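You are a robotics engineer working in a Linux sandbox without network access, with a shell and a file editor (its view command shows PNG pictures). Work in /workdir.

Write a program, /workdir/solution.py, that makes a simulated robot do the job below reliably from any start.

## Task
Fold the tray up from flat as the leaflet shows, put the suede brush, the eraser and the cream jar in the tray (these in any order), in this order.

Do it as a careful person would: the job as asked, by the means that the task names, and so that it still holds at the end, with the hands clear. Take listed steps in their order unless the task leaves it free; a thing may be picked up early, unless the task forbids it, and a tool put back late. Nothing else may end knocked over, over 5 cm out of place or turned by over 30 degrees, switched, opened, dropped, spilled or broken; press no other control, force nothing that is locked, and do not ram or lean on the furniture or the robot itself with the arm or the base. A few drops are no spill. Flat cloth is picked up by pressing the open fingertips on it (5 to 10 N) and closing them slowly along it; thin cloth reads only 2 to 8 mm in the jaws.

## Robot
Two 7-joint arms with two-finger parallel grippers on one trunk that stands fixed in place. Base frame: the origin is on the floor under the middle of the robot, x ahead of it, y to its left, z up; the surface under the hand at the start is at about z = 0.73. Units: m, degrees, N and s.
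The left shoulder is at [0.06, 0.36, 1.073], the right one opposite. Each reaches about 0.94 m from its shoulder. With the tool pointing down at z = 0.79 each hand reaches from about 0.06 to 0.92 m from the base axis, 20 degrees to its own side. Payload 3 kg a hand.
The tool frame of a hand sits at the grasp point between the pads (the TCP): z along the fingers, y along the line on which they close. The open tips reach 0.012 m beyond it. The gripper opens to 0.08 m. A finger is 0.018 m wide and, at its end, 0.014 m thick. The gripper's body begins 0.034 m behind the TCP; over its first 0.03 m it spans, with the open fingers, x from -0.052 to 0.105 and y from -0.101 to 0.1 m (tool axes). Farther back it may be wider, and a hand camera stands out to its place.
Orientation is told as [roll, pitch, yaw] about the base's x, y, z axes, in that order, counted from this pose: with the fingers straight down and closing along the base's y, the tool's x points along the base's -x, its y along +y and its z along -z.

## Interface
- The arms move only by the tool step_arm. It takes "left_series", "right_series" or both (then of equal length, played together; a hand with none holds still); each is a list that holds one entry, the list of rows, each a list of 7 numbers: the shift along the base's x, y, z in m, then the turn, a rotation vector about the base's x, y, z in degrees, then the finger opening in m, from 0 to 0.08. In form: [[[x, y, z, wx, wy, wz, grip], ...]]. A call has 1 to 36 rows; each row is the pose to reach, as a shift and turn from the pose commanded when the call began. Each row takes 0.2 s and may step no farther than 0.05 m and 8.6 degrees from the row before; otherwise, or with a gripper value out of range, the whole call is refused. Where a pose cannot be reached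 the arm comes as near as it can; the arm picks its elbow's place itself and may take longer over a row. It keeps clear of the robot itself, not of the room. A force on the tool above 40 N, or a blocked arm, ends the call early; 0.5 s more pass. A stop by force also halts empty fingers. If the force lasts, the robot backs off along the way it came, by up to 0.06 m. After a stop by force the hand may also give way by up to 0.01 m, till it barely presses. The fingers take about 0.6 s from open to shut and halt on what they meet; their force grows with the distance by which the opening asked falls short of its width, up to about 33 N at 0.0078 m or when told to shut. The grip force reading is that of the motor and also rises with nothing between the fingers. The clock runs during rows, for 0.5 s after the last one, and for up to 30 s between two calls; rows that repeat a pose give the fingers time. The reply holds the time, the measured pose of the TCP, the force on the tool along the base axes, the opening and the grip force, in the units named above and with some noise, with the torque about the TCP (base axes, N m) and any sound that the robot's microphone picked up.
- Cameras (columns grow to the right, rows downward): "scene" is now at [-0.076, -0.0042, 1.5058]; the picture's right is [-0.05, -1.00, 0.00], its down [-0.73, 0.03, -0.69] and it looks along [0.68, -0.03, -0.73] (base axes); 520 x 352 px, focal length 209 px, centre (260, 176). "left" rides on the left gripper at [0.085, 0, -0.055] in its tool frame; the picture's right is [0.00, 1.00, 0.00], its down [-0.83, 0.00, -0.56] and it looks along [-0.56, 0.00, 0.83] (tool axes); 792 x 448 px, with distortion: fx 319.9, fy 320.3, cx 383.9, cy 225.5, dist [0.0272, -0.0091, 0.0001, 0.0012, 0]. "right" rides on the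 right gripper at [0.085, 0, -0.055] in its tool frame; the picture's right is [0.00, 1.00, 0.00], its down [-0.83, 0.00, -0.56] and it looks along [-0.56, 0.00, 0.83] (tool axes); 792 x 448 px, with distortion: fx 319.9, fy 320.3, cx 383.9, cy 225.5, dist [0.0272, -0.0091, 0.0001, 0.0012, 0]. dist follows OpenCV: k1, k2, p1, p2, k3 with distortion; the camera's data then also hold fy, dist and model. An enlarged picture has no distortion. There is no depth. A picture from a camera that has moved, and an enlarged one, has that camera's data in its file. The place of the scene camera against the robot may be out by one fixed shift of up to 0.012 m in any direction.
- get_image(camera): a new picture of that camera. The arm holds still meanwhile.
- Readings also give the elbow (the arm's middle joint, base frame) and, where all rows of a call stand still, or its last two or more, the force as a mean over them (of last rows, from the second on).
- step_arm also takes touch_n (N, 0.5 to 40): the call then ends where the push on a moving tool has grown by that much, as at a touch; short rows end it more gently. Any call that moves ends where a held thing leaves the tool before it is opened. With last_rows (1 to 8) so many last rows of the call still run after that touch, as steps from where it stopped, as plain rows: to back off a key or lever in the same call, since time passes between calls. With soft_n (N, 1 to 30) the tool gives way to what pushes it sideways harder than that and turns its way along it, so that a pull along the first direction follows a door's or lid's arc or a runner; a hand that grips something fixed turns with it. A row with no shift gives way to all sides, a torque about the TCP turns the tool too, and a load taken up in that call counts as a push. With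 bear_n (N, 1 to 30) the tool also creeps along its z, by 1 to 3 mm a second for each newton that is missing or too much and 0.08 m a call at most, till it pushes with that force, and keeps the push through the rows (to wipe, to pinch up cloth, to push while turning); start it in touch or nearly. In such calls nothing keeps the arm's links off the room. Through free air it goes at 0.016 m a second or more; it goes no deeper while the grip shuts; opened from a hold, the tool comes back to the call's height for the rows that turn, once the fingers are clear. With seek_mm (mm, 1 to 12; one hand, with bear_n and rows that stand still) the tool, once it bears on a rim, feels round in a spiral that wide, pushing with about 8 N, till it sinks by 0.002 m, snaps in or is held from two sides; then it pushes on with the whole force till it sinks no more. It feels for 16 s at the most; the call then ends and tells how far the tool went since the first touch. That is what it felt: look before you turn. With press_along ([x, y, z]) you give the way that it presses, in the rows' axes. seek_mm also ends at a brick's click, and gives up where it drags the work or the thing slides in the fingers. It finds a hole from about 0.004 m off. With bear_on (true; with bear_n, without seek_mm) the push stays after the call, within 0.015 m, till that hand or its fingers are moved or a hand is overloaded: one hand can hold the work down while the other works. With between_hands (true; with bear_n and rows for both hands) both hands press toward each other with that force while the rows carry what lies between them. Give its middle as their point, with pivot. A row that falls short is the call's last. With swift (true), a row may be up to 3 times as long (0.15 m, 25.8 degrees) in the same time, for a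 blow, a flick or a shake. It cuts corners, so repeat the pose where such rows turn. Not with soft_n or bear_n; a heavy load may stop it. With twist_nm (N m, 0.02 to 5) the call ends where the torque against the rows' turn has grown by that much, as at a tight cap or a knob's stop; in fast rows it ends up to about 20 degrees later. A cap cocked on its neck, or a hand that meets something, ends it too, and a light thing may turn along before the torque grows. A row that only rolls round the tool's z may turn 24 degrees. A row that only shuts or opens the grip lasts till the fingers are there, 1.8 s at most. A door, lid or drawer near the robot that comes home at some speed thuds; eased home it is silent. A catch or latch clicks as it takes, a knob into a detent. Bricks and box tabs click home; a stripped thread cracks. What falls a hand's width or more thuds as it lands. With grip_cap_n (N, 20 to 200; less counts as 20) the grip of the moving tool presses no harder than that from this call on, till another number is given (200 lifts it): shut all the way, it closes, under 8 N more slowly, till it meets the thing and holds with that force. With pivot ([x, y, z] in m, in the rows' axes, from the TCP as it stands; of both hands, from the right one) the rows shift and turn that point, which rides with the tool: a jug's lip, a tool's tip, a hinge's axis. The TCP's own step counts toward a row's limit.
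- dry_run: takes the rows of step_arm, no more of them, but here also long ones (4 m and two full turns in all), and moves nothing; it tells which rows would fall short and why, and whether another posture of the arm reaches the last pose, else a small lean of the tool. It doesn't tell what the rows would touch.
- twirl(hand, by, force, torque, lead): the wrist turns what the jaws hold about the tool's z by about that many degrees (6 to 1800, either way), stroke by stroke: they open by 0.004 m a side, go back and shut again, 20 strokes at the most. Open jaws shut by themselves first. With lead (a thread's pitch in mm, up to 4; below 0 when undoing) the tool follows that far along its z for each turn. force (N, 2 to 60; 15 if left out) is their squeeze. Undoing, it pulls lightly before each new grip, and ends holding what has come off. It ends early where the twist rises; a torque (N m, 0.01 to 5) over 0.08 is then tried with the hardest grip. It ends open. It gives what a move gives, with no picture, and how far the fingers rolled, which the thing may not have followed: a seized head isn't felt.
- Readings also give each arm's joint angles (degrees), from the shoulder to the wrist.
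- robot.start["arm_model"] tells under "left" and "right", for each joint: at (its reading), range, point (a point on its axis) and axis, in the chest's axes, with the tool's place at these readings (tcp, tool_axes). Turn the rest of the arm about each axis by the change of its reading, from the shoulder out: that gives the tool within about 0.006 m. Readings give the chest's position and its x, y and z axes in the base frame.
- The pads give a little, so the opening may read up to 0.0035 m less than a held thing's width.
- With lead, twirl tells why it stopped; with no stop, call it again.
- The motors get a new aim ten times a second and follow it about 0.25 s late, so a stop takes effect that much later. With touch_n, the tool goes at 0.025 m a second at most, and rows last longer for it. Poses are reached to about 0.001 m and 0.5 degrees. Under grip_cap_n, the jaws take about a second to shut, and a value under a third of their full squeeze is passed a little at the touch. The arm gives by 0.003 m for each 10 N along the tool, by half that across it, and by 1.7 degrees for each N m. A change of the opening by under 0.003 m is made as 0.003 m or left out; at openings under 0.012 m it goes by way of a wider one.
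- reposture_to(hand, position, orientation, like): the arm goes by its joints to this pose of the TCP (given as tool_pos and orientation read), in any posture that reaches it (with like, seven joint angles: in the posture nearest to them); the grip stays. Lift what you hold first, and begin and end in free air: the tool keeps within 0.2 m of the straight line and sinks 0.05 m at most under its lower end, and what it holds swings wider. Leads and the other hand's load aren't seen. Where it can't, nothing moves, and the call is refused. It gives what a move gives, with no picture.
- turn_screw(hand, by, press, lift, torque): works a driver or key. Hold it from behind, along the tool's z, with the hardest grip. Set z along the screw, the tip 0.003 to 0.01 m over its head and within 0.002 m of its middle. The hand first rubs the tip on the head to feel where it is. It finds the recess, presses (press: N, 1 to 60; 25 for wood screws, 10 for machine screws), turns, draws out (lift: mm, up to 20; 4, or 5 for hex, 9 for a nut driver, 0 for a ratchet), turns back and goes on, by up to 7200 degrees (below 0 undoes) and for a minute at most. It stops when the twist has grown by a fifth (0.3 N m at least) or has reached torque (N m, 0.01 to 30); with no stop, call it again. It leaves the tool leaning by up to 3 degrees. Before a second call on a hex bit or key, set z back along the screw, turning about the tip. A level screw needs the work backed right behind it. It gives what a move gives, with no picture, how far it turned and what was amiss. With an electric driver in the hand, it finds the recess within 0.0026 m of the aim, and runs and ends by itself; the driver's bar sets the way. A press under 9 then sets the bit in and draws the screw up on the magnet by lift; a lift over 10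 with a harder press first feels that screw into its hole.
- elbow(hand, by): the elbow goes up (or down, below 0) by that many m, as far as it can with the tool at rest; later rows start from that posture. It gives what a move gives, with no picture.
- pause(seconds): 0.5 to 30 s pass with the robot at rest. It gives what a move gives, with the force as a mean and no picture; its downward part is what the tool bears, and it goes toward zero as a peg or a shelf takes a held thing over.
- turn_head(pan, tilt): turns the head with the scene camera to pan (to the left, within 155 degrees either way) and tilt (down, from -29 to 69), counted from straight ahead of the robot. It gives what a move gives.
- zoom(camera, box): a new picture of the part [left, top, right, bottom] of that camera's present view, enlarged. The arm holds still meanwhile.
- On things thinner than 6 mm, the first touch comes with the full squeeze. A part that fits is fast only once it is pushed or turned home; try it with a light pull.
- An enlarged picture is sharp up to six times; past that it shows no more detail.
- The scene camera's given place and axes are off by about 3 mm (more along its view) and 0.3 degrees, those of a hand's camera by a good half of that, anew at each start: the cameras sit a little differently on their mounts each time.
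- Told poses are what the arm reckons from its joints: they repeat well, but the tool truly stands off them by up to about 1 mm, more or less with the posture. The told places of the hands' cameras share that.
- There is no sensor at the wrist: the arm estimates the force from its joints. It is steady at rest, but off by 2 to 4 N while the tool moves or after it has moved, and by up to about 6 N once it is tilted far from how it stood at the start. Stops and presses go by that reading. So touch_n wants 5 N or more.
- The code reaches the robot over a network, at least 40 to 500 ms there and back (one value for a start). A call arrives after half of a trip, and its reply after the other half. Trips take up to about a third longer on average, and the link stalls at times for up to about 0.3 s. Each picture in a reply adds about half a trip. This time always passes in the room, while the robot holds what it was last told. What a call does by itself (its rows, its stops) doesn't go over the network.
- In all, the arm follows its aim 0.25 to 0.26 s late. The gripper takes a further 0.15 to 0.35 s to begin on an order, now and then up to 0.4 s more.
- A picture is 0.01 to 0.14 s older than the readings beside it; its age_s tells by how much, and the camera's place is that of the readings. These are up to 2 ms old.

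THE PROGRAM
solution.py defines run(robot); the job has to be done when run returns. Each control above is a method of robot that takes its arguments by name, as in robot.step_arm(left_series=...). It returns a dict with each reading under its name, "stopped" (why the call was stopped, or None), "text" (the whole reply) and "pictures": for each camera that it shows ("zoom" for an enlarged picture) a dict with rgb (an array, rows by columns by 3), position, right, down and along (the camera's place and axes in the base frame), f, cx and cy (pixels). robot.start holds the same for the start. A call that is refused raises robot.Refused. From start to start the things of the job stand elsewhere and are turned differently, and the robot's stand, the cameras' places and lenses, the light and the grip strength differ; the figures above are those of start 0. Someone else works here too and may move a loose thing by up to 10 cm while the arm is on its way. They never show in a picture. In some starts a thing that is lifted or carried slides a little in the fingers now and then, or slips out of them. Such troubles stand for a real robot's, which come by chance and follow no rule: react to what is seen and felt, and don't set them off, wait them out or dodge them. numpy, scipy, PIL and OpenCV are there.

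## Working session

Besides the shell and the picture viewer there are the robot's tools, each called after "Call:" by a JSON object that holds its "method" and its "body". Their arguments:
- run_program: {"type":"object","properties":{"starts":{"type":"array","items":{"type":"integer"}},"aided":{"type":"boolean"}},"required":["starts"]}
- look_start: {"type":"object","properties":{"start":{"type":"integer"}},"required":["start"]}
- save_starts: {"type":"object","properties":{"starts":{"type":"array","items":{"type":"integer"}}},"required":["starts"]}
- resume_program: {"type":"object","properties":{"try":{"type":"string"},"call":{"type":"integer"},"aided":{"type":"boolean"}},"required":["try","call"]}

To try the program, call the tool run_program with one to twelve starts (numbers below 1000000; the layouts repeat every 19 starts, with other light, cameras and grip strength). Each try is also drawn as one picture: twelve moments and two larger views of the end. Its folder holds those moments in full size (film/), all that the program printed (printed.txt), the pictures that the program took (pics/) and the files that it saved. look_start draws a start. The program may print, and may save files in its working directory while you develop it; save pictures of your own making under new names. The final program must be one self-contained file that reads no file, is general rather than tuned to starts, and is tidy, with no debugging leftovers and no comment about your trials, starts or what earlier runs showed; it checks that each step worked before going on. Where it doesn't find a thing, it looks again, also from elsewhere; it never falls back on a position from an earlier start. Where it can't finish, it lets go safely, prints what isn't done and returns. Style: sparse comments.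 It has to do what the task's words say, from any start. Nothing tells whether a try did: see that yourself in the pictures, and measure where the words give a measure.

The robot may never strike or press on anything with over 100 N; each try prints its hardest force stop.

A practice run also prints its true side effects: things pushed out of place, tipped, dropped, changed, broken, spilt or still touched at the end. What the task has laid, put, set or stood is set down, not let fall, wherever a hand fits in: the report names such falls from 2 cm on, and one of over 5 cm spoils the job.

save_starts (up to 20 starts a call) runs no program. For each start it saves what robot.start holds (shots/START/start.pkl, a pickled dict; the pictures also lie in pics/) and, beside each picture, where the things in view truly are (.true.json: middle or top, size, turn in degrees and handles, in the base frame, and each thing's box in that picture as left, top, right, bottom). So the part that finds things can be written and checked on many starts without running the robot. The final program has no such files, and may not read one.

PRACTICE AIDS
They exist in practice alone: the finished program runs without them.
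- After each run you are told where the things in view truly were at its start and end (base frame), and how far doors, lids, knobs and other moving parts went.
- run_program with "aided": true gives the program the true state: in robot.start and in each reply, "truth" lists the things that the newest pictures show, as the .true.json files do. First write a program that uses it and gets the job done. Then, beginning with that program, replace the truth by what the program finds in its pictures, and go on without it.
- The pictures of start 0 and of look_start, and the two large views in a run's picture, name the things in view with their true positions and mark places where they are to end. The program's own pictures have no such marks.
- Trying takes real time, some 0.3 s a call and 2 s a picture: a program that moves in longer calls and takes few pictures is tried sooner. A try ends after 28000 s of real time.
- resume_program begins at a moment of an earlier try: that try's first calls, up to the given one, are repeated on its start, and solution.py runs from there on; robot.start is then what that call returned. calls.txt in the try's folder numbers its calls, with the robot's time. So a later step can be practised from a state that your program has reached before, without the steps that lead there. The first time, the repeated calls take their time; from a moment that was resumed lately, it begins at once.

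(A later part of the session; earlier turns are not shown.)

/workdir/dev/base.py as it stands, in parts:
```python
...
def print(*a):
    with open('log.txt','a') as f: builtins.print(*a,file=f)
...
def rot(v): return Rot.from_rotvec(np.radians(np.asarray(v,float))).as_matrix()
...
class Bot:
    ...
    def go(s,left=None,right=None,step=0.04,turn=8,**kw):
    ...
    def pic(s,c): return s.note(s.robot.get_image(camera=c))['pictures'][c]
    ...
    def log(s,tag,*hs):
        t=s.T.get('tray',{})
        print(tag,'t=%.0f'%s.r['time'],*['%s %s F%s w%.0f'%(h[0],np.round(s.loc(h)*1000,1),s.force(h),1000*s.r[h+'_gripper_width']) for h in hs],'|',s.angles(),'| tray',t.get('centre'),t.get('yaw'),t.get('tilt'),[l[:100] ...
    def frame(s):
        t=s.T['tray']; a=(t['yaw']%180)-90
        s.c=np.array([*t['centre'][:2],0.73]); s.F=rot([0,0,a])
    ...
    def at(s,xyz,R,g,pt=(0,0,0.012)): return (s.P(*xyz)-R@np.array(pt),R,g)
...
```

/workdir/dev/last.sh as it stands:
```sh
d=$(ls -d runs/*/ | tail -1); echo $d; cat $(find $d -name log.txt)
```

View /workdir/start0/pics/000_scene.png

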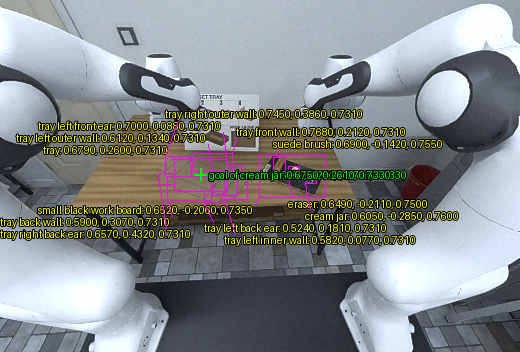

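```bash
cd /workdir && cat dev/e3.py; echo ------; cat dev/e5.py; ls runs; for d in runs/00[6-9]* runs/01[0-1]* runs/015*; do echo == $d; cat $(find $d -name log.txt) 2>/dev/null | cut -c1-200 | head -24; done
```

```text
def run(robot):
    b=Bot(robot); b.frame()
    RR=b.R(0,ry=10)
    b.go(left=[b.at((-0.17,0.1,0.15),b.R(0,ry=0),0)],right=[b.at((0.05,-0.25,0.15),RR,0.08)])
    b.go(right=[b.at((0.05,-0.0,0.1),RR,0.08),b.at((0.05,-0.0,0.009),RR,0.08)])
    b.go(right=[b.cmd['right']]*5,bear_n=12,press_along=[0,0,-1])
    p,R,g=b.cmd['right']
    b.go(right=[(p+[0.04,0,0],R,g)],step=0.005,bear_n=12,press_along=[0,0,-1])
    b.go(right=[b.cmd['right']]*5,bear_n=30,bear_on=True,press_along=[0,0,-1])
    b.pic('left');b.log('press','right')
    for name,R,g,pt,z in (('pad2',b.R(-90,ry=-2.2),0.08,(0,-0.04,0.012),0.0),('side+5',b.R(0,ry=5),0,(-0.009,0,0.012),0.0)):
        b.pic('left'); b.frame()
        b.go(left=[b.at((-0.135,0.04,0.02),R,g,pt)])
        b.go(left=[b.at((-0.135,0.04,z),R,g,pt)],step=0.004)
        b.log(name,'left','right'); print(b.loc('left',pt))
        b.go(left=[b.at((-0.124,0.04,z),R,g,pt)],step=0.002)
        b.pic('left');b.log(' push','left','right'); print(b.loc('left',pt))
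        for k in (1,2,3,5):
            b.go(left=[b.at((-0.124+0.0007*k,0.04,z+0.004*k),R,g,pt)],step=0.002)
            b.pic('left');b.log(' up','left','right'); print(b.loc('left',pt))
        b.go(left=[b.at((-0.14,0.04,0.02),R,g,pt)],step=0.01)
        b.pic('left');b.log(' rel','left')
------
def lift(b,h,name,out,edge,side,w1,press,phi1=40,n=8,yaw=0):
    b.pic(h); b.frame()
    o=np.array([*out,0.]); t=np.cross(Z,o)
    Rv=b.R(yaw); sg=np.sign((b.F@o)@Rv[:,1])
    def Rp(phi): return rot(-phi*(b.F@t))@Rv
    def A(w,phi): return (0,-sg*(w/2+(0.0145 if phi>0 else 0)),0.012)
    e0=edge+0.002
    def pose(phi,w,dz,slide=0):
        a=e0-0.08-(0.0145 if phi>0 else 0)+slide
        return b.at(o*a+t*side+Z*(0.003+dz),Rp(phi),w,A(w,phi))
    b.go(**{h:[pose(-1.9,0.08,0.08),pose(-1.9,0.08,0.004)]})
    dz=-press/3300
    way=[pose(-1.9,0.08,dz/2),pose(-1.9,0.08,dz),pose(-1.9,0.08,dz),pose(-1.9,0.075,dz,0.003),pose(-1.9,0.075,dz,0.003)]
    for k in range(1,n+1):
        way.append(pose(phi1*k/n,0.072+(w1-0.072)*k/n,dz,0.004+0.008*k/n))
    b.go(**{h:way},turn=8.5); b.pic(h); b.log(name,h)
    p,R,g=b.cmd[h]
    b.go(**{h:[(b.pose(h)[0],R,0.08),(p+[0,0,0.04],R,0.08),(p+[0,0,0.1],Rv,0.08)]}); b.pic(h); b.log('  rel',h)
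def run(robot):
    b=Bot(robot); b.frame()
    lift(b,'left','near V1',(-1,0),0.1295,0.0,0.054,15,yaw=-90)
    lift(b,'left','left V1',(0,1),0.234,0.0,0.054,15,yaw=0)
    b.go(left=[(b.cmd['left'][0]+[0,0,0.1],DOWN)])
    lift(b,'left','far V2',(1,0),0.1295,0.0,0.054,25,yaw=-90,n=16)
002_start11
003_start11
004_start11
005_start11
006_start11
007_start11
008_start11
009_start11
010_start11
011_start5
012_start5
013_start5
014_start5
015_start5
== runs/006_start11
pre t=4 l p[0.7293 0.3144 0.7615] F[-1.7 -0.4 -0.9] w0.0000 r p[0.592  0.1486 0.7603] F[ 0.1 -0.5  2.4] w0.0800 |  | tray [0.686, 0.22, 0.731] -89.0 0 
  STOP stopped in row 11 (left hand): the force on the tool changed by as much as was asked; the 
touchL t=7 l p[0.7296 0.3146 0.7477] F[-0.4  0.2 -0.6] w0.0000 |  | tray [0.687, 0.22, 0.731] -89.0 0 
  off left [ 0.0007 -0.0003  0.0071] []
pressL t=8 l p[0.7301 0.3146 0.7474] F[-4.9 -0.6 15.3] w0.0000 |  | tray [0.687, 0.22, 0.731] -89.0 0 
  STOP stopped in row 10 (right hand): the force on the tool changed by as much as was asked; the
touchR t=10 r p[0.5914 0.1482 0.7456] F[-0.6 -0.2  3.1] w0.0800 |  | tray [0.687, 0.22, 0.731] -89.0 0 
[0.55234221 0.14742428 0.73083899]
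r t=11 l p[0.73   0.3145 0.7476] F[ 1.2 -1.3  3.2] w0.0000 r p[0.5914 0.1484 0.7456] F[-0.2 -0.2  3.9] w0.0800 |  | tray [0.687, 0.22, 0.731] -89.0 0 
push t=13 l p[0.73   0.3145 0.7476] F[ 1.9 -1.5  2.9] w0.0000 r p[0.5971 0.1485 0.7453] F[-2.6  0.2  4.6] w0.0800 |  | tray [0.687, 0.22, 0.731] -89.0 0 
th5 t=14 l p[0.73   0.3145 0.7476] F[ 1.7 -1.5  3.4] w0.0000 r p[0.5987 0.1481 0.7506] F[-1.   1.   1.5] w0.0800 |  | tray [0.687, 0.22, 0.731] -89.0 0 
th10 t=15 l p[0.73   0.3145 0.7476] F[ 1.9 -1.6  3.2] w0.0000 r p[0.5985 0.1481 0.755 ] F[-1.2  0.7  0.7] w0.0800 |  | tray [0.687, 0.22, 0.731] -89.0 0 
th20 t=16 l p[0.73   0.3145 0.7476] F[ 2.1 -1.6  2.6] w0.0000 r p[0.6009 0.1483 0.7635] F[-0.9  0.3  0.2] w0.0800 |  | tray [0.687, 0.22, 0.731] -89.0 0 
th30 t=18 l p[0.73   0.3145 0.7476] F[ 1.8 -1.4  3.3] w0.0000 r p[0.6044 0.1484 0.7727] F[-1.   0.  -0.6] w0.0800 |  | tray [0.687, 0.22, 0.731] -89.0 0 
th45 t=19 l p[0.73   0.3145 0.7476] F[ 1.8 -1.5  3.2] w0.0000 r p[0.6135 0.1483 0.7816] F[ 0.3  0.5 -0.5] w0.0800 |  | tray [0.687, 0.22, 0.731] -89.0 0 
th60 t=21 l p[0.73   0.3145 0.7476] F[ 2.1 -1.5  2.8] w0.0000 r p[0.6252 0.1487 0.7904] F[0.9 0.9 0.1] w0.0800 |  | tray [0.687, 0.22, 0.731] -89.0 0 
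th75 t=22 l p[0.73   0.3145 0.7476] F[ 1.8 -1.6  3.2] w0.0000 r p[0.6385 0.1491 0.7933] F[1.2 0.2 0.2] w0.0800 |  | tray [0.687, 0.22, 0.731] -89.0 0 
th90 t=24 l p[0.73   0.3145 0.7476] F[ 1.5 -1.6  3.3] w0.0000 r p[0.6529 0.1492 0.7938] F[ 0.6 -1.1  0.6] w0.0800 |  | tray [0.687, 0.22, 0.731] -89.0 0 
th105 t=26 l p[0.7299 0.3146 0.7476] F[ 1.6 -2.2  3. ] w0.0000 r p[0.6677 0.1496 0.7912] F[0.7 0.  0.9] w0.0800 |  | tray [0.687, 0.22, 0.731] -89.0 0 
rel t=29 l p[0.7299 0.3146 0.7476] F[ 1.8 -2.3  2.6] w0.0000 r p[0.5919 0.1485 0.8446] F[ 0.  -1.8  0.8] w0.0800 |  | tray [0.687, 0.22, 0.731] -89.0 0 
rel5 t=29 l p[0.7299 0.3146 0.7476] F[ 1.8 -2.3  2.6] w0.0000 r p[0.5919 0.1485 0.8446] F[ 0.  -1.8  0.8] w0.0800 |  | tray [0.687, 0.22, 0.731] -89.0 0 
rel35 t=29 l p[0.7299 0.3146 0.7476] F[ 1.8 -2.3  2.6] w0.0000 r p[0.5919 0.1485 0.8446] F[ 0.  -1.8  0.8] w0.0800 |  | tray [0.688, 0.22, 0.731] -89.0 0 
== runs/007_start11
pressL t=7 l p[0.7302 0.3147 0.7473] F[-3.8 -1.8 14.4] w0.0000 |  | tray [0.687, 0.22, 0.731] -89.0 0 
r t=10 l p[0.7302 0.3147 0.7473] F[-3.8 -1.7 14.5] w0.0000 r p[0.5917 0.1482 0.7455] F[-1.1  0.4  2.9] w0.0800 |  | tray [0.687, 0.22, 0.731] -89.0 0 
push t=11 l p[0.7303 0.3147 0.7473] F[-3.2 -1.8 14.2] w0.0000 r p[0.5989 0.1476 0.7456] F[-3.3 -0.3  2.3] w0.0800 |  | tray [0.688, 0.22, 0.731] -89.0 0 
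th5 t=13 l p[0.7306 0.3148 0.7473] F[-3.  -1.7 14.5] w0.0000 r p[0.6001 0.1486 0.7509] F[-0.9 -0.4  1.7] w0.0800 |  | tray [0.688, 0.22, 0.731] -88.0 0 
th10 t=14 l p[0.7306 0.3148 0.7473] F[-3.5 -1.6 14.8] w0.0000 r p[0.6003 0.1483 0.7553] F[-1.3  0.1  0.9] w0.0800 |  | tray [0.688, 0.22, 0.731] -88.0 0 
th20 t=15 l p[0.7306 0.3148 0.7473] F[-3.7 -1.9 14.3] w0.0000 r p[0.6026 0.1477 0.7633] F[-2.3 -0.2  0.1] w0.0800 |  | tray [0.688, 0.22, 0.731] -88.0 0 
th30 t=16 l p[0.7306 0.3148 0.7473] F[-3.7 -1.8 14.5] w0.0000 r p[0.6064 0.1485 0.7715] F[-1.5  0.5 -0.5] w0.0800 |  | tray [0.688, 0.22, 0.731] -88.0 0 
th45 t=18 l p[0.7307 0.3148 0.7473] F[-3.5 -1.8 14.3] w0.0000 r p[0.615  0.1486 0.781 ] F[-0.5 -0.4 -0.7] w0.0800 |  | tray [0.688, 0.22, 0.731] -88.0 0 
th60 t=20 l p[0.7307 0.3148 0.7473] F[-3.6 -1.8 14.4] w0.0000 r p[0.6261 0.1484 0.7883] F[-0.2  0.1 -0.2] w0.0800 |  | tray [0.688, 0.22, 0.731] -88.0 0 
th75 t=21 l p[0.7307 0.3148 0.7473] F[-3.3 -1.9 14.1] w0.0000 r p[0.6396 0.1487 0.7917] F[0.8 0.3 0.7] w0.0800 |  | tray [0.688, 0.22, 0.731] -88.0 0 
th90 t=23 l p[0.7307 0.3145 0.7473] F[-3.2 -1.7 13.9] w0.0000 r p[0.6529 0.1485 0.7917] F[1.1 0.6 1.2] w0.0800 |  | tray [0.688, 0.22, 0.731] -88.0 0 
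th105 t=24 l p[0.7307 0.3145 0.7473] F[-3.4 -1.7 14.5] w0.0000 r p[0.6677 0.1488 0.7898] F[ 0.1 -0.9  1.5] w0.0800 |  | tray [0.688, 0.22, 0.731] -88.0 0 
rel t=28 l p[0.7307 0.3145 0.7473] F[-1.9 -2.1 15.3] w0.0000 r p[0.5911 0.147  0.8447] F[-1.6  0.3  0.8] w0.0800 |  | tray [0.688, 0.22, 0.731] -88.0 0 
rel5 t=28 l p[0.7307 0.3145 0.7473] F[-1.9 -2.1 15.3] w0.0000 r p[0.5911 0.147  0.8447] F[-1.6  0.3  0.8] w0.0800 |  | tray [0.688, 0.22, 0.731] -88.0 0 
rel35 t=28 l p[0.7307 0.3145 0.7473] F[-1.9 -2.1 15.3] w0.0000 r p[0.5911 0.147  0.8447] F[-1.6  0.3  0.8] w0.0800 |  | tray [0.689, 0.22, 0.731] -88.0 0 
== runs/008_start11
pressL t=6 l p[0.7258 0.3031 0.7465] F[-11.1  -0.7  26.6] w0.0800 |  | tray [0.687, 0.22, 0.731] -89.0 0 
r t=8 l p[0.7259 0.3031 0.7465] F[-10.   -0.8  24.6] w0.0800 r p[0.5909 0.1578 0.7458] F[-0.8 -0.3  1.8] w0.0800 |  | tray [0.687, 0.22, 0.731] -89.0 0 
push t=10 l p[0.7266 0.3032 0.7464] F[-7.5 -1.1 25.5] w0.0800 r p[0.5994 0.1579 0.7454] F[-3.5 -1.5  2.7] w0.0800 |  | tray [0.688, 0.22, 0.731] -88.0 0 
th5 t=11 l p[0.7269 0.3032 0.7464] F[-6.2 -1.3 23.7] w0.0800 r p[0.6012 0.1574 0.75  ] F[-0.7 -0.5  1.2] w0.0800 | fw=1 | tray [0.689, 0.22, 0.731] -88.0 0 
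th10 t=12 l p[0.7269 0.3032 0.7464] F[-6.1 -1.3 23.8] w0.0800 r p[0.6008 0.1587 0.7548] F[-0.3 -0.7  2.1] w0.0800 | fw=1 | tray [0.689, 0.22, 0.731] -88.0 0 
th20 t=13 l p[0.727  0.3032 0.7464] F[-6.1 -1.3 23.9] w0.0800 r p[0.6041 0.1579 0.7634] F[-0.2 -1.2  1.8] w0.0800 | fw=1 | tray [0.689, 0.22, 0.731] -88.0 0 
th40 t=15 l p[0.727  0.3032 0.7464] F[-5.9 -1.4 23.9] w0.0800 r p[0.6123 0.1581 0.7774] F[-1.3 -0.7  0.6] w0.0800 | fw=1 | tray [0.689, 0.22, 0.731] -88.0 0 
th60 t=16 l p[0.727  0.3032 0.7464] F[-6.  -1.2 23.9] w0.0800 r p[0.6257 0.1587 0.7872] F[-0.1 -0.2 -0.3] w0.0800 | fw=1 | tray [0.689, 0.22, 0.731] -88.0 0 
th90 t=19 l p[0.7271 0.3032 0.7464] F[-6.3 -1.3 24.2] w0.0800 r p[0.6526 0.1586 0.791 ] F[ 1.   0.2 -0.3] w0.0800 | fw=1 | tray [0.689, 0.22, 0.731] -88.0 0 
th105 t=21 l p[0.7271 0.3032 0.7464] F[-5.8 -1.3 23.9] w0.0800 r p[0.6664 0.1591 0.7885] F[ 1.4  0.2 -0.4] w0.0800 | fw=1 | tray [0.689, 0.22, 0.731] -88.0 0 
rel t=24 l p[0.7271 0.3032 0.7464] F[-5.7 -1.2 23.8] w0.0800 r p[0.5913 0.1577 0.8446] F[-0.7 -1.6  0.4] w0.0800 | fw=1 | tray [0.689, 0.22, 0.731] -88.0 0 
rel35 t=24 l p[0.7271 0.3032 0.7464] F[-5.7 -1.2 23.8] w0.0800 r p[0.5913 0.1577 0.8446] F[-0.7 -1.6  0.4] w0.0800 | fw=1 | tray [0.689, 0.22, 0.731] -88.0 0 
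== runs/009_start11
pressL t=6 l p[0.7256 0.3033 0.7462] F[-10.8  -0.9  25.1] w0.0800 |  | tray [0.687, 0.22, 0.731] -89.0 0 
r t=8 l p[0.7256 0.3033 0.7462] F[-10.7  -0.9  25.1] w0.0800 r p[0.5926 0.1578 0.7456] F[-1.2 -0.4  2.1] w0.0800 |  | tray [0.687, 0.22, 0.731] -89.0 0 
push t=9 l p[0.726  0.3034 0.7462] F[-8.6 -1.3 24.2] w0.0800 r p[0.5989 0.1584 0.7455] F[-3.8 -0.8  3.3] w0.0800 |  | tray [0.688, 0.22, 0.731] -88.0 0 
[-0.12727825 -0.06023258  0.00087545]
up t=11 l p[0.728  0.3037 0.7463] F[-4.2 -0.1 24.6] w0.0800 r p[0.6022 0.1578 0.7481] F[-6.2 -2.4  0.2] w0.0800 | fw=2 | tray [0.69, 0.22, 0.731] -88.0 0 
[-0.12401408 -0.06100918  0.00354392]
up t=12 l p[0.7283 0.3037 0.7463] F[-3.7 -0.4 24.4] w0.0800 r p[0.6096 0.158  0.7554] F[-0.2  0.2  2. ] w0.0800 | fw=1 | tray [0.691, 0.22, 0.731] -88.0 0 
[-0.11653579 -0.06075114  0.01063899]
up t=14 l p[0.7284 0.3037 0.7463] F[-3.8 -0.5 24.4] w0.0800 r p[0.6238 0.1588 0.7605] F[-0.8  0.3  1.6] w0.0800 | fw=1 | tray [0.691, 0.22, 0.731] -88.0 0 
[-0.10232399 -0.06019908  0.01573899]
up t=16 l p[0.7284 0.3037 0.7463] F[-3.3 -0.5 23.9] w0.0800 r p[0.6324 0.1582 0.7653] F[-1.4 -0.5  0.4] w0.0800 | fw=1 | tray [0.691, 0.22, 0.731] -88.0 0 
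[-0.09373578 -0.06094908  0.02053899]
th40 t=18 l p[0.7284 0.3037 0.7463] F[-3.5 -0.3 24.1] w0.0800 r p[0.6167 0.1568 0.7799] F[ 0.3 -0.5 -0.6] w0.0800 | fw=1 | tray [0.691, 0.22, 0.731] -88.0 0 
th60 t=20 l p[0.7284 0.3037 0.7463] F[-3.7 -0.4 24.4] w0.0800 r p[0.6309 0.1579 0.7896] F[-0.1 -0.1  0.3] w0.0800 | fw=1 | tray [0.691, 0.22, 0.731] -88.0 0 
th90 t=22 l p[0.7284 0.3037 0.7463] F[-3.6 -0.4 24.2] w0.0800 r p[0.6588 0.1585 0.7934] F[ 1.4 -0.1  0.8] w0.0800 | fw=1 | tray [0.691, 0.22, 0.731] -88.0 0 
th105 t=24 l p[0.7285 0.3037 0.7463] F[-3.8 -0.6 24.6] w0.0800 r p[0.6737 0.1588 0.7903] F[-0.1 -1.1  0.9] w0.0800 | fw=1 | tray [0.691, 0.22, 0.731] -88.0 0 
rel t=27 l p[0.7285 0.3036 0.7463] F[-3.1 -0.1 23.5] w0.0800 r p[0.5973 0.1562 0.8448] F[ 0.   0.8 -0.1] w0.0800 | fw=1 | tray [0.691, 0.22, 0.731] -88.0 0 
rel35 t=27 l p[0.7285 0.3036 0.7463] F[-3.1 -0.1 23.5] w0.0800 r p[0.5973 0.1562 0.8448] F[ 0.   0.8 -0.1] w0.0800 | fw=1 | tray [0.691, 0.22, 0.731] -88.0 0 
== runs/010_start11
  off right [ 0.003  -0.2314  0.1367] ['right hand out of reach, approached as far as the arm can: row 1 (row 1: the arm is stretched; short by 0.017 m and 0.0 degrees)']
press t=5 r p[ 0.7412 -0.0109  0.8577] F[-1.5 -0.2  2.3] w0.0800 |  | tray [0.686, 0.22, 0.731] -89.0 0 
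side0 t=8 l p[0.5396 0.2467 0.7423] F[ 0.2 -0.4  1.3] w0.0000 r p[ 0.7416 -0.0103  0.8428] F[-2.9  0.1  2.7] w0.0800 |  | tray [0.686, 0.22, 0.731] -89.0 0 
[-0.13693269  0.02923529  0.00028431]
  STOP stopped in row 6 (left hand): the force on the tool passed its limit at 40 N (the readings
 push t=10 l p[0.5472 0.2471 0.7422] F[-1.  -2.  -0.7] w0.0008 r p[ 0.7416 -0.0103  0.8428] F[-2.4  0.4  2.7] w0.0800 |  | tray [0.686, 0.22, 0.731] -89.0 0 ['stops so far: 1, the hardest at 40 N']
[-0.12932686  0.02951827  0.00018431]
 up t=11 l p[0.5522 0.2471 0.7459] F[-0.1 -1.9 -2.8] w0.0000 r p[ 0.7416 -0.0103  0.8429] F[-2.4  0.4  2.7] w0.0800 |  | tray [0.689, 0.22, 0.731] -89.0 0 ['stops so far: 1, the hardest at 40 N']
[-0.12432762  0.029431    0.00388431]
 up t=13 l p[0.5526 0.2476 0.75  ] F[-0.6 -1.1 -0.1] w0.0000 r p[ 0.7416 -0.0103  0.843 ] F[-2.4  0.4  2.7] w0.0800 |  | tray [0.689, 0.22, 0.731] -89.0 0 ['stops so far: 1, the hardest at 40 N']
[-0.12391895  0.02992395  0.00798431]
 up t=14 l p[0.5539 0.2476 0.7539] F[ 0.3 -1.2 -1.5] w0.0000 r p[ 0.7415 -0.0103  0.8429] F[-2.5  0.4  2.7] w0.0800 |  | tray [0.689, 0.22, 0.731] -89.0 0 ['stops so far: 1, the hardest at 40 N']
[-0.12261915  0.02990126  0.01188431]
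 rel t=15 l p[0.5366 0.2472 0.7623] F[-1.2 -0.7  0.5] w0.0000 |  | tray [0.689, 0.22, 0.731] -89.0 0 ['stops so far: 1, the hardest at 40 N']
side-10 t=17 l p[0.541  0.2478 0.7432] F[0.5 1.6 3.9] w0.0000 r p[ 0.7415 -0.0103  0.8429] F[-2.3  0.2  2.3] w0.0800 |  | tray [0.689, 0.22, 0.731] -89.0 0 ['stops so far: 1, the hardest at 40 N']
[-0.13730645  0.03037872  0.0021887 ]
  STOP stopped in row 4 (left hand): the force on the tool passed its limit at 40 N (the readings
 push t=19 l p[0.5447 0.2475 0.7431] F[ 0.1 -1.5  1. ] w0.0000 r p[ 0.7416 -0.0103  0.8429] F[-2.1  0.2  2.1] w0.0800 |  | tray [0.689, 0.22, 0.731] -89.0 0 ['stops so far: 2, the hardest at 40 N']
[-0.13361225  0.03001419  0.0020887 ]
 up t=20 l p[0.5539 0.2478 0.7466] F[-1.6 -2.   0.6] w0.0000 r p[ 0.7416 -0.0103  0.8429] F[-2.2  0.2  2.2] w0.0800 |  | tray [0.689, 0.22, 0.731] -89.0 0 ['stops so far: 2, the hardest at 40 N']
[-0.12438921  0.03015359  0.00560649]
 up t=22 l p[0.555  0.2478 0.7508] F[ 0.9 -2.2 -0.6] w0.0000 r p[ 0.7416 -0.0103  0.8429] F[-2.2  0.3  2.1] w0.0800 |  | tray [0.689, 0.22, 0.731] -89.0 0 ['stops so far: 2, the hardest at 40 N']
[-0.12328938  0.03013439  0.00980649]
 up t=23 l p[0.555  0.2478 0.7545] F[ 1.4 -2.  -0.8] w0.0000 r p[ 0.7416 -0.0103  0.8429] F[-2.2  0.3  2.2] w0.0800 |  | tray [0.689, 0.22, 0.731] -89.0 0 ['stops so far: 2, the hardest at 40 N']
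== runs/011_start5
press t=12 r p[0.597  0.1983 0.746 ] F[-10.4  -5.7  29.2] w0.0800 |  | tray [0.538, 0.202, 0.732] -93.0 0 
  off left [-0.0176  0.0097  0.0213] ['left hand out of reach, approached as far as the arm can: row 11 (row 11: the arm would meet the other arm; short by 0.014 m and 7.0 degrees)']
  off left [-0.0181  0.0091  0.0212] []
pad2 t=18 l p[0.4266 0.256  0.7647] F[-3.3 -1.  -0.2] w0.0797 r p[0.5976 0.1988 0.7461] F[-8.3 -7.4 29.4] w0.0800 |  | tray [0.539, 0.202, 0.732] -93.0 0 
[-0.15230158  0.0381137   0.02117335]
  off left [-0.0251  0.0095  0.021 ] ['left hand out of reach, approached as far as the arm can: row 4 (row 4: the arm would meet the other arm; short by 0.003 m and 0.0 degrees)']
 push t=20 l p[0.4306 0.2559 0.7645] F[-3.8 -1.4 -0.1] w0.0797 r p[0.5976 0.1988 0.7461] F[-7.8 -7.3 29.3] w0.0800 |  | tray [0.539, 0.202, 0.732] -93.0 0 ['left hand out of reach, approached as far a
[-0.14829587  0.03820033  0.02097342]
  off left [-0.0244  0.0095  0.0213] []
 up t=21 l p[0.432  0.2558 0.7688] F[-4.  -1.1 -0.6] w0.0797 r p[0.5977 0.1989 0.7461] F[-7.4 -6.7 29.4] w0.0800 |  | tray [0.539, 0.202, 0.732] -93.0 0 
[-0.14691541  0.03816804  0.02534239]
  off left [-0.0246  0.0098  0.0207] []
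 up t=23 l p[0.4325 0.2561 0.7722] F[-3.  -0.4 -1.3] w0.0797 r p[0.5977 0.1989 0.7461] F[-6.3 -5.9 29.2] w0.0800 |  | tray [0.539, 0.202, 0.732] -93.0 0 
[-0.14643179  0.03849379  0.02874239]
  off left [-0.0242  0.0097  0.021 ] []
 up t=25 l p[0.4336 0.256  0.7765] F[-2.5  0.  -2.8] w0.0797 r p[0.5978 0.1989 0.7461] F[-6.4 -6.2 28.9] w0.0800 |  | tray [0.539, 0.202, 0.732] -93.0 0 
[-0.14530522  0.0384572   0.03297342]
  off left [-0.0248  0.0103  0.0207] []
 up t=28 l p[0.4344 0.2565 0.7842] F[-2.1 -1.3 -0.3] w0.0797 r p[0.5978 0.199  0.7461] F[-4.6 -4.3 27.2] w0.0800 |  | tray [0.539, 0.202, 0.732] -93.0 0 
[-0.14453248  0.03899839  0.04067342]
  off left [-0.0247  0.0098  0.0212] []
 rel t=30 l p[0.415  0.257  0.7847] F[-1.9  1.2  0.9] w0.0797 |  | tray [0.539, 0.202, 0.732] -93.0 0 
  off left [-0.0243  0.0092  0.0214] []
  off left [-0.0248  0.0101  0.0208] []
== runs/015_start5
  STOP stopped in row 8 (left hand): the force on the tool passed its limit at 40 N (the readings
near V1 t=6 l [-90.1   0.1   5.8] F[-1.3 -0.2 -1.1] w76 |  | tray [0.521, 0.199, 0.731] -93.0 0 
  rel t=9 l [-89.3  -0.5 105.6] F[-1.6  0.9 -1.8] w80 |  | tray [0.522, 0.199, 0.731] -93.0 0 
  off left [ 0.0012 -0.0016  0.0039] ['stops so far: 1, the hardest at 40 N']
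left V1 t=17 l [  1.3 183.6  28.9] F[ 0.1  1.9 13. ] w55 |  | tray [0.522, 0.199, 0.731] -93.0 0 
  rel t=19 l [  0.6 177.  122.2] F[-1.6 -2.4  0.2] w80 |  | tray [0.522, 0.193, 0.732] -92.0 0 
  off left [ 0.001  -0.0009  0.0051] ['stops so far: 1, the hardest at 40 N']
far V2 t=32 l [81.4 -0.9 26.9] F[-1.2  0.7 15.7] w53 |  | tray [0.52, 0.193, 0.731] -93.0 0 
  rel t=35 l [ 74.2  -0.7 118.8] F[-0.9  1.5 -0.8] w80 |  | tray [0.517, 0.193, 0.731] -93.0 0 
```

```bash
cd /workdir && cat > dev/e6.py <<'EOF'
def lift(b,h,name,out,edge,side,press,yaw,roll0=-2.2,rate=0.0004,phis=((0,2),(4,6),(9,12),(16,20),(25,30))):
    b.pic(h); b.frame()
    o=np.array([*out,0.]); t=np.cross(Z,o)
    Rv=b.R(yaw); sg=np.sign((b.F@o)@Rv[:,1])
    def Rp(phi): return rot(-phi*(b.F@t))@Rv
    def pose(phi,w,a,dz):
        back=0.0145 if phi>0 else 0
        return b.at(o*(a-back)+t*side+Z*(0.003+dz),Rp(phi),w,(0,-sg*(w/2+back),0.012))
    a0=edge+0.003-0.08
    b.go(**{h:[pose(roll0,0.08,a0,0.08),pose(roll0,0.08,a0,0.01)]})
    b.go(**{h:[pose(roll0,0.08,a0,0.002)]},step=0.003); b.log(name+' above',h)
    dz=-press/3300
    b.go(**{h:[pose(roll0,0.08,a0,dz)]},step=0.0015); b.log('  down',h)
    b.go(**{h:[pose(roll0,0.072,a0+0.002,dz)]*4}); b.log('  shut',h); print('   gf',b.r[h+'_grasp_force'],b.r[h+'_wrist_torque'])
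    for grp in phis:
        way=[]
        for phi in grp:
            a=a0+0.002+rate*(phi+2)
            piv=np.array([a-0.0145-(edge-0.058),0.])
            d=np.array([np.cos(np.radians(phi)),np.sin(np.radians(phi))])
            bb=piv@d; s=-bb+np.sqrt(bb*bb-piv@piv+0.058**2)
            way.append(pose(phi,s-0.0145-0.003,a,dz))
        b.go(**{h:way}); b.log('  phi%d'%phi,h); print('   gf',b.r[h+'_grasp_force'],'cmd w %.1f'%(way[-1][2]*1000))
    b.pic(h); b.log('  pic',h)
    p,R,g=b.cmd[h]
    b.go(**{h:[(b.pose(h)[0],R,0.08)]*3+[(p+[0,0,0.04],R,0.08),(p+[0,0,0.1],Rv,0.08)]}); b.log('  rel',h)
def run(robot):
    b=Bot(robot); b.frame()
    lift(b,'left','near',(-1,0),0.1295,0.0,12,-90)
    lift(b,'left','far',(1,0),0.1295,0.0,22,-90)
EOF
cat dev/base.py dev/e6.py > solution.py
```

```text
(no output)
```

Call:
{"method": "run_program", "body": {"starts": [5], "aided": true}}

```text
start 5: the program ran to its end; ended at 37 s after 24 calls; force stops 1, the hardest at 40 N; side effects: none; picture: runs/016_start5/film.png
truly, at the start (base frame, m): tray middle [0.503, 0.199, 0.731], turned -93.0 degrees; suede brush middle [0.565, -0.139, 0.755], turned -157.0 degrees; tray inside top [0.507, 0.198, 0.733], turned -93.0 degrees; eraser middle [0.591, -0.215, 0.75], turned -168.0 degrees; cream jar middle [0.619, -0.297, 0.76], turned -161.0 degrees; small black work board middle [0.589, -0.21, 0.735], turned -161.0 degrees; tray left back ear middle [0.61, 0.335, 0.731], turned to 0.0 degrees (shut 90.0, open 0.0); tray back wall middle [0.603, 0.193, 0.731], turned to 0.0 degrees (shut 90.0, open 0.0); tray left outer wall middle [0.511, 0.341, 0.731], turned to 0.0 degrees (shut 90.0, open 0.0); tray left wall top middle [0.513, 0.373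, 0.731], turned to 0.0 degrees (shut 90.0, open 0.0); tray left inner wall middle [0.515, 0.405, 0.731], turned to 0.0 degrees (shut 90.0, open 0.0); tray left front ear middle [0.412, 0.346, 0.731], turned to 0.0 degrees (shut 90.0, open 0.0); tray leaflet middle [0.853, 0.121, 0.863], turned -86.0 degrees; tray front wall middle [0.402, 0.204, 0.731], turned to 0.0 degrees (shut 90.0, open 0.0); tray right back ear middle [0.594, 0.051, 0.731], turned to 0.0 degrees (shut 90.0, open 0.0); tray right outer wall middle [0.495, 0.056, 0.731], turned to 0.0 degrees (shut 90.0, open 0.0)
truly, at the end (base frame, m): tray middle [0.502, 0.198, 0.731], turned -93.0 degrees; suede brush middle [0.565, -0.139, 0.755], turned -157.0 degrees; tray inside top [0.506, 0.198, 0.733], turned -93.0 degrees; eraser middle [0.591, -0.215, 0.75], turned -168.0 degrees; cream jar middle [0.619, -0.297, 0.76], turned -161.0 degrees; tray back wall middle [0.603, 0.192, 0.732], turned to 1.0 degrees (shut 90.0, open 0.0); tray right back ear middle [0.593, 0.051, 0.732], turned to 0.0 degrees (shut 90.0, open 0.0); tray left back ear middle [0.609, 0.334, 0.732], turned to 0.0 degrees (shut 90.0, open 0.0); tray right outer wall middle [0.494, 0.056, 0.732], turned to 0.0 degrees (shut 90.0, open 0.0); tray left outer wall middle [0.51, 0.34, 0.732], turned to 0.0 degrees (shut 90.0, open 0.0); tray front wall middle [0.402, 0.204, 0.732], turned to 0.8 degrees (shut 90.0, open 0.0); tray right wall top middle [0.493, 0.023, 0.732], turned to -0.0 degrees (shut 90.0, open 0.0); tray left wall top middle [0.512, 0.373, 0.732], turned to -0.0 degrees (shut 90.0, open 0.0); tray right inner wall middle [0.491, -0.008, 0.732], turned to -0.0 degrees (shut 90.0, open 0.0); tray left inner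 wall middle [0.514, 0.404, 0.732], turned to -0.0 degrees (shut 90.0, open 0.0); tray leaflet middle [0.853, 0.121, 0.863], turned -86.0 degrees
truly, parts that move: tray left back ear turns from 90 (shut) to 0 (open) degrees: 0 at the start, 0 to 0 on the way, 0 at the end; tray back wall turns from 90 (shut) to 0 (open) degrees: 0 at the start, 0 to 9 on the way, 1 at the end; tray left outer wall turns from 90 (shut) to 0 (open) degrees: 0 at the start, 0 to 0.1 on the way, 0 at the end; tray left wall top turns from 90 (shut) to 0 (open) degrees: 0 at the start, 0 to 0 on the way, -0 at the end; tray left inner wall turns from 90 (shut) to 0 (open) degrees: 0 at the start, 0 to 0 on the way, -0 at the end; tray left front ear turns from 90 (shut) to 0 (open) degrees: 0 at the start, 0 to 0 on the way, 0 at the end; tray front wall turns from 90 (shut) to 0 (open) degrees: 0 at the start, 0 to 0.9 on the way, 0.8 at the end; tray right back ear turns from 90 (shut) to 0 (open) degrees: 0 at the start, 0 to 0 on the way, 0 at the end
```

```bash
cd /workdir && sh dev/last.sh | cut -c1-170
```

```text
runs/016_start5/
near above t=5 l [-92.5  -0.7   3. ] F[-2.6  1.   0.8] w80 |  | tray [0.503, 0.199, 0.731] -93.0 0 
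  down t=7 l [-92.1  -0.4   1.2] F[-4.4  2.4  7.8] w80 |  | tray [0.503, 0.199, 0.731] -93.0 0 
  shut t=8 l [-90.6  -0.7   1.5] F[-4.9  1.   9.5] w72 |  | tray [0.505, 0.198, 0.731] -93.0 0 
   gf 2.0 [-0.05, -0.42, -0.01]
  STOP stopped in row 2 (left hand): the force on the tool passed its limit at 40 N (the readings
  phi2 t=10 l [-90.7  -0.2   3.8] F[-1.4  1.8 -0.2] w69 | fw=0.9 | tray [0.508, 0.199, 0.731] -93.0 0 
   gf 0.0 cmd w 70.4
  phi6 t=12 l [-89.5  -0.4   7.3] F[0.7 0.7 4.1] w69 | fw=0.9 | tray [0.508, 0.198, 0.731] -93.0 0 
   gf 1.0 cmd w 68.6
  phi12 t=13 l [-89.   -0.5  11.9] F[1.  0.6 5.1] w66 | fw=0.9 | tray [0.507, 0.198, 0.731] -93.0 0 
   gf 0.3 cmd w 65.6
  phi20 t=14 l [-88.2  -0.2  17.3] F[ 1.2 -0.5  4.1] w62 | fw=0.9 | tray [0.505, 0.199, 0.731] -93.0 0 
   gf 0.1 cmd w 61.3
  phi30 t=16 l [-87.2  -0.2  23.2] F[ 0.2 -1.1  5.1] w55 | fw=0.9 | tray [0.501, 0.199, 0.731] -93.0 0 
   gf 0.0 cmd w 55.9
  pic t=16 l [-87.2  -0.2  23.2] F[ 0.2 -1.1  5.1] w55 | fw=0.9 | tray [0.501, 0.199, 0.731] -93.0 0 
  rel t=19 l [-83.   -0.5 119. ] F[-0.7 -1.6 -1.2] w80 | fw=0.9 | tray [0.511, 0.197, 0.731] -93.0 0 
far above t=22 l [93.1 -0.3  3.2] F[-2.  0.  0.] w80 | fw=0.9 | tray [0.511, 0.197, 0.731] -93.0 0 
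  off left [ 0.0007 -0.      0.0068] ['stops so far: 1, the hardest at 40 N']
  down t=24 l [93.3 -0.   1.6] F[-9.3  2.3 16.8] w79 | fw=0.9 | tray [0.511, 0.197, 0.731] -93.0 0 
  off left [ 0.0023 -0.0004  0.0067] ['stops so far: 1, the hardest at 40 N']
  shut t=26 l [92.9 -0.3  1.6] F[-2.5  1.1 14.2] w73 | fw=0.9 | tray [0.511, 0.197, 0.731] -93.0 0 
   gf 1.3 [0.16, -0.25, 0.01]
  off left [ 0.0019 -0.0005  0.0054] ['stops so far: 1, the hardest at 40 N']
  phi2 t=28 l [92.9 -0.4  3.5] F[-0.2  0.9 11.2] w72 | bw=3.5 fw=0.9 | tray [0.511, 0.197, 0.731] -93.0 0 
   gf 9.4 cmd w 70.4
  off left [ 0.0015 -0.0004  0.0051] ['stops so far: 1, the hardest at 40 N']
  phi6 t=29 l [93.  -0.3  6.5] F[-2.   0.7  9.1] w71 | bw=9.0 fw=0.9 | tray [0.511, 0.197, 0.731] -93.0 0 
   gf 10.1 cmd w 68.6
  off left [ 0.0013 -0.0007  0.0047] ['stops so far: 1, the hardest at 40 N']
  phi12 t=31 l [92.9 -0.6 10.8] F[-1.9  0.1 12.2] w65 | bw=0.9 fw=0.8 | tray [0.507, 0.197, 0.731] -93.0 0 
   gf 0.0 cmd w 65.6
  off left [-0.0005 -0.0004  0.0051] ['stops so far: 1, the hardest at 40 N']
  phi20 t=33 l [90.6 -0.5 16.9] F[-5.1 -1.4 11.5] w61 | bw=0.9 fw=0.8 | tray [0.508, 0.197, 0.731] -93.0 0 
   gf 0.0 cmd w 61.3
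  off left [-0.0008 -0.0003  0.0052] ['stops so far: 1, the hardest at 40 N']
  phi30 t=34 l [88.6 -0.4 22.7] F[-3.8  0.9 13.3] w56 | bw=1.0 fw=0.8 | tray [0.511, 0.197, 0.731] -93.0 0 
   gf 0.0 cmd w 55.9
  pic t=34 l [88.6 -0.4 22.7] F[-3.8  0.9 13.3] w56 | bw=1.0 fw=0.8 | tray [0.511, 0.197, 0.731] -93.0 0 
  rel t=37 l [ 84.2   0.  116.3] F[-1.   0.   1.6] w80 | bw=1.0 fw=0.8 | tray [0.502, 0.198, 0.731] -93.0 0 
```

```bash
cd /workdir && cat > dev/e6.py <<'EOF'
def lift(b,h,name,out,edge,side,press,yaw,w0=0.066,sq=0.006,phis=(2,9,16,23,30),roll0=-2.4,pitch=0):
    b.frame()
    o=np.array([*out,0.]); t=np.cross(Z,o)
    Rv=b.R(yaw); sg=np.sign((b.F@o)@Rv[:,1])
    def Rp(phi): return rot(-phi*(b.F@t))@Rv
    def pose(phi,w,a,dz,wc=None):
        back=0.0145 if phi>0 else 0
        p,R,g=b.at(o*(a-back)+t*side+Z*(0.003+dz),Rp(phi),w,(0,-sg*(w/2+back),0.012))
        return p,R,(w if wc is None else wc)
    a0=edge+0.003-w0
    b.go(**{h:[pose(roll0,w0,a0,0.04),pose(roll0,w0,a0,0.01),pose(roll0,w0,a0,0.002)]})
    dz=-press/3300
    b.go(**{h:[pose(roll0,w0,a0,dz)]},step=0.0015); b.log(name+'  down',h)
    a=a0; w=w0-0.003
    b.go(**{h:[pose(roll0,w,a,dz,w0-sq)]*2}); b.log('  shut gf%.1f'%b.r[h+'_grasp_force'],h)
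    way=[]
    for phi in phis:
        piv=np.array([a-0.0145-(edge-0.058),0.])
        d=np.array([np.cos(np.radians(phi)),np.sin(np.radians(phi))])
        bb=piv@d; s=-bb+np.sqrt(bb*bb-piv@piv+0.058**2)-0.0145
        way.append(pose(phi,s,a,dz,min(w0-sq,s-0.004)))
    b.go(**{h:way},turn=8.5); b.log('  phi%d gf%.1f'%(phi,b.r[h+'_grasp_force']),h)
    p,R,g=b.cmd[h]
    b.go(**{h:[(b.pose(h)[0]+[0,0,0.002],R,0.08)]*3+[(p+[0,0,0.03],R,0.08),(p+[0,0,0.05],Rv,0.08)]}); b.log('  rel',h)
def run(robot):
    b=Bot(robot); b.frame(); b.pic('left')
    b.go(left=[b.at((-0.08,0,0.12),b.R(-90),0.07)]); b.pic('left')
    for k in range(3): lift(b,'left','near',(-1,0),0.1295,0.0,16,-90,sq=0.007)
    b.pic('left')
    b.go(left=[b.at((0.08,0,0.12),b.R(-90),0.07)])
    for k in range(3): lift(b,'left','far',(1,0),0.1295,0.0,24,-90,sq=0.007)
    b.pic('left')
EOF
cat dev/base.py dev/e6.py > solution.py
```

```text
(no output)
```

Call:
{"method": "run_program", "body": {"starts": [5], "aided": true}}

```text
start 5: the program ran to its end; ended at 64 s after 36 calls; force stops 2, the hardest at 57 N; side effects: none; picture: runs/017_start5/film.png
truly, at the start (base frame, m): tray middle [0.503, 0.199, 0.731], turned -93.0 degrees; suede brush middle [0.565, -0.139, 0.755], turned -157.0 degrees; tray inside top [0.507, 0.198, 0.733], turned -93.0 degrees; eraser middle [0.591, -0.215, 0.75], turned -168.0 degrees; cream jar middle [0.619, -0.297, 0.76], turned -161.0 degrees; small black work board middle [0.589, -0.21, 0.735], turned -161.0 degrees; tray left back ear middle [0.61, 0.335, 0.731], turned to 0.0 degrees (shut 90.0, open 0.0); tray back wall middle [0.603, 0.193, 0.731], turned to 0.0 degrees (shut 90.0, open 0.0); tray left outer wall middle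 [0.511, 0.341, 0.731], turned to 0.0 degrees (shut 90.0, open 0.0); tray left wall top middle [0.513, 0.373, 0.731], turned to 0.0 degrees (shut 90.0, open 0.0); tray left inner wall middle [0.515, 0.405, 0.731], turned to 0.0 degrees (shut 90.0, open 0.0); tray left front ear middle [0.412, 0.346, 0.731], turned to 0.0 degrees (shut 90.0, open 0.0); tray leaflet middle [0.853, 0.121, 0.863], turned -86.0 degrees; tray front wall middle [0.402, 0.204, 0.731], turned to 0.0 degrees (shut 90.0, open 0.0); tray right back ear middle [0.594, 0.051, 0.731], turned to 0.0 degrees (shut 90.0, open 0.0); tray right outer wall middle [0.495, 0.056, 0.731], turned to 0.0 degrees (shut 90.0, open 0.0)
truly, at the end (base frame, m): tray middle [0.504, 0.196, 0.731], turned -93.0 degrees; suede brush middle [0.565, -0.139, 0.755], turned -157.0 degrees; tray inside top [0.508, 0.196, 0.733], turned -93.0 degrees; eraser middle [0.591, -0.215, 0.75], turned -168.0 degrees; cream jar middle [0.619, -0.297, 0.76], turned -161.0 degrees; tray back wall middle [0.605, 0.191, 0.732], turned to 1.3 degrees (shut 90.0, open 0.0); tray right back ear middle [0.595, 0.049, 0.732], turned to 0.0 degrees (shut 90.0, open 0.0); tray left back ear middle [0.612, 0.333, 0.732], turned to 0.0 degrees (shut 90.0, open 0.0); tray right outer wall middle [0.496, 0.054, 0.732], turned to 0.0 degrees (shut 90.0, open 0.0); tray left outer wall middle [0.513, 0.339, 0.732], turned to 0.0 degrees (shut 90.0, open 0.0); tray front wall middle [0.404, 0.202, 0.732], turned to 0.5 degrees (shut 90.0, open 0.0); tray right wall top middle [0.494, 0.022, 0.732], turned to -0.0 degrees (shut 90.0, open 0.0); tray left wall top middle [0.515, 0.371, 0.732], turned to -0.0 degrees (shut 90.0, open 0.0); tray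 right inner wall middle [0.493, -0.01, 0.732], turned to -0.0 degrees (shut 90.0, open 0.0); tray left inner wall middle [0.516, 0.403, 0.732], turned to -0.0 degrees (shut 90.0, open 0.0); tray leaflet middle [0.853, 0.121, 0.863], turned -86.0 degrees
truly, parts that move: tray left back ear turns from 90 (shut) to 0 (open) degrees: 0 at the start, 0 to 0 on the way, 0 at the end; tray back wall turns from 90 (shut) to 0 (open) degrees: 0 at the start, 0 to 1.3 on the way, 1.3 at the end; tray left outer wall turns from 90 (shut) to 0 (open) degrees: 0 at the start, 0 to 0.1 on the way, 0 at the end; tray left wall top turns from 90 (shut) to 0 (open) degrees: 0 at the start, 0 to 0 on the way, -0 at the end; tray left inner wall turns from 90 (shut) to 0 (open) degrees: 0 at the start, 0 to 0 on the way, -0 at the end; tray left front ear turns from 90 (shut) to 0 (open) degrees: 0 at the start, 0 to 0 on the way, 0 at the end; tray front wall turns from 90 (shut) to 0 (open) degrees: 0 at the start, 0 to 0.5 on the way, 0.5 at the end; tray right back ear turns from 90 (shut) to 0 (open) degrees: 0 at the start, 0 to 0 on the way, 0 at the end
```

```bash
cd /workdir && sh dev/last.sh | grep -v '  off ' | cut -c1-130
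```

```text
runs/017_start5/
near  down t=8 l [-99.4   0.    1.3] F[-5.5  2.7 10.5] w66 |  | tray [0.503, 0.199, 0.732] -93.0 0 
  shut gf5.3 t=9 l [-97.8  -0.6   1.6] F[-6.   3.9 13.2] w60 |  | tray [0.504, 0.198, 0.732] -93.0 0 
  phi30 gf0.0 t=11 l [-89.6  -0.7  22.6] F[-1.6 -0.4  4.7] w54 |  | tray [0.505, 0.198, 0.731] -93.0 0 
  rel t=14 l [-84.4   0.   69.5] F[-2.4  0.5 -1.4] w80 |  | tray [0.515, 0.197, 0.731] -93.0 0 
near  down t=17 l [-99.   -0.1   1.9] F[-4.5  2.2 14.8] w66 |  | tray [0.515, 0.197, 0.732] -93.0 0 
  STOP stopped in row 2 (left hand): the force on the tool passed its limit at 57 N (the readings
  shut gf0.1 t=18 l [-98.1  -0.1   2.1] F[-2.8  0.5  1.3] w59 |  | tray [0.517, 0.197, 0.731] -93.0 0 
  phi30 gf0.1 t=20 l [-89.   -0.6  22.4] F[-4.  -1.   6.5] w55 |  | tray [0.519, 0.197, 0.731] -93.0 0 
  rel t=23 l [-83.7   0.3  67.8] F[-0.9 -0.4 -1.8] w80 |  | tray [0.529, 0.196, 0.731] -93.0 0 
near  down t=26 l [-99.2  -0.    1.8] F[-4.1  2.5 18. ] w66 |  | tray [0.529, 0.196, 0.731] -93.0 0 
  STOP stopped in row 2 (left hand): the force on the tool passed its limit at 44 N (the readings
  shut gf0.1 t=27 l [-98.   -0.3   2.1] F[-2.6 -0.3  0.1] w59 |  | tray [0.531, 0.196, 0.731] -93.0 0 
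  phi30 gf0.1 t=29 l [-89.3  -0.3  22.3] F[-5.4  1.3  6.8] w55 |  | tray [0.533, 0.196, 0.731] -93.0 0 
  rel t=32 l [-84.1   0.7  68.9] F[-0.6 -0.7 -0.6] w80 |  | tray [0.542, 0.194, 0.731] -93.0 0 
far  down t=38 l [99.9  0.   1.5] F[-8.6  3.  16.9] w66 |  | tray [0.542, 0.194, 0.732] -93.0 0 
  shut gf1.8 t=40 l [99.9 -0.3  1.5] F[-4.6  2.1 15.9] w59 |  | tray [0.543, 0.194, 0.732] -93.0 0 
  phi30 gf0.1 t=42 l [90.1 -0.2 23.4] F[-3.6 -0.2 11.4] w55 | bw=0.9 | tray [0.54, 0.195, 0.731] -93.0 0 
  rel t=44 l [84.5  0.1 66.4] F[-1.   0.5 -2.1] w80 | bw=0.9 | tray [0.53, 0.195, 0.731] -93.0 0 
far  down t=48 l [100.9   0.2   1.4] F[-7.5  1.1 14.1] w66 | bw=0.9 | tray [0.531, 0.195, 0.732] -93.0 0 
  shut gf4.1 t=49 l [100.9   0.    1.4] F[-2.7  0.6 13.5] w60 | bw=0.6 | tray [0.532, 0.195, 0.732] -93.0 0 
  phi30 gf0.0 t=51 l [89.4  0.1 23.4] F[-3.8  0.2 12.1] w56 |  | tray [0.527, 0.195, 0.731] -93.0 0 
  rel t=53 l [84.6 -0.3 65.8] F[-2.2  0.1 -1.4] w80 |  | tray [0.518, 0.195, 0.731] -93.0 0 
far  down t=57 l [100.    0.2   1.5] F[-9.9  0.8 17.2] w66 |  | tray [0.518, 0.195, 0.732] -93.0 0 
  shut gf2.1 t=59 l [100.2  -0.    1.5] F[-6.5  0.6 16.9] w59 |  | tray [0.519, 0.195, 0.732] -93.0 0 
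  phi30 gf0.1 t=61 l [89.4 -0.  23.1] F[-2.8  1.8 11.4] w54 | bw=1.3 | tray [0.515, 0.196, 0.731] -93.0 0 
  rel t=64 l [84.4  0.1 66.2] F[-0.7 -1.8 -2.2] w80 | bw=1.3 | tray [0.504, 0.196, 0.731] -93.0 0 
```

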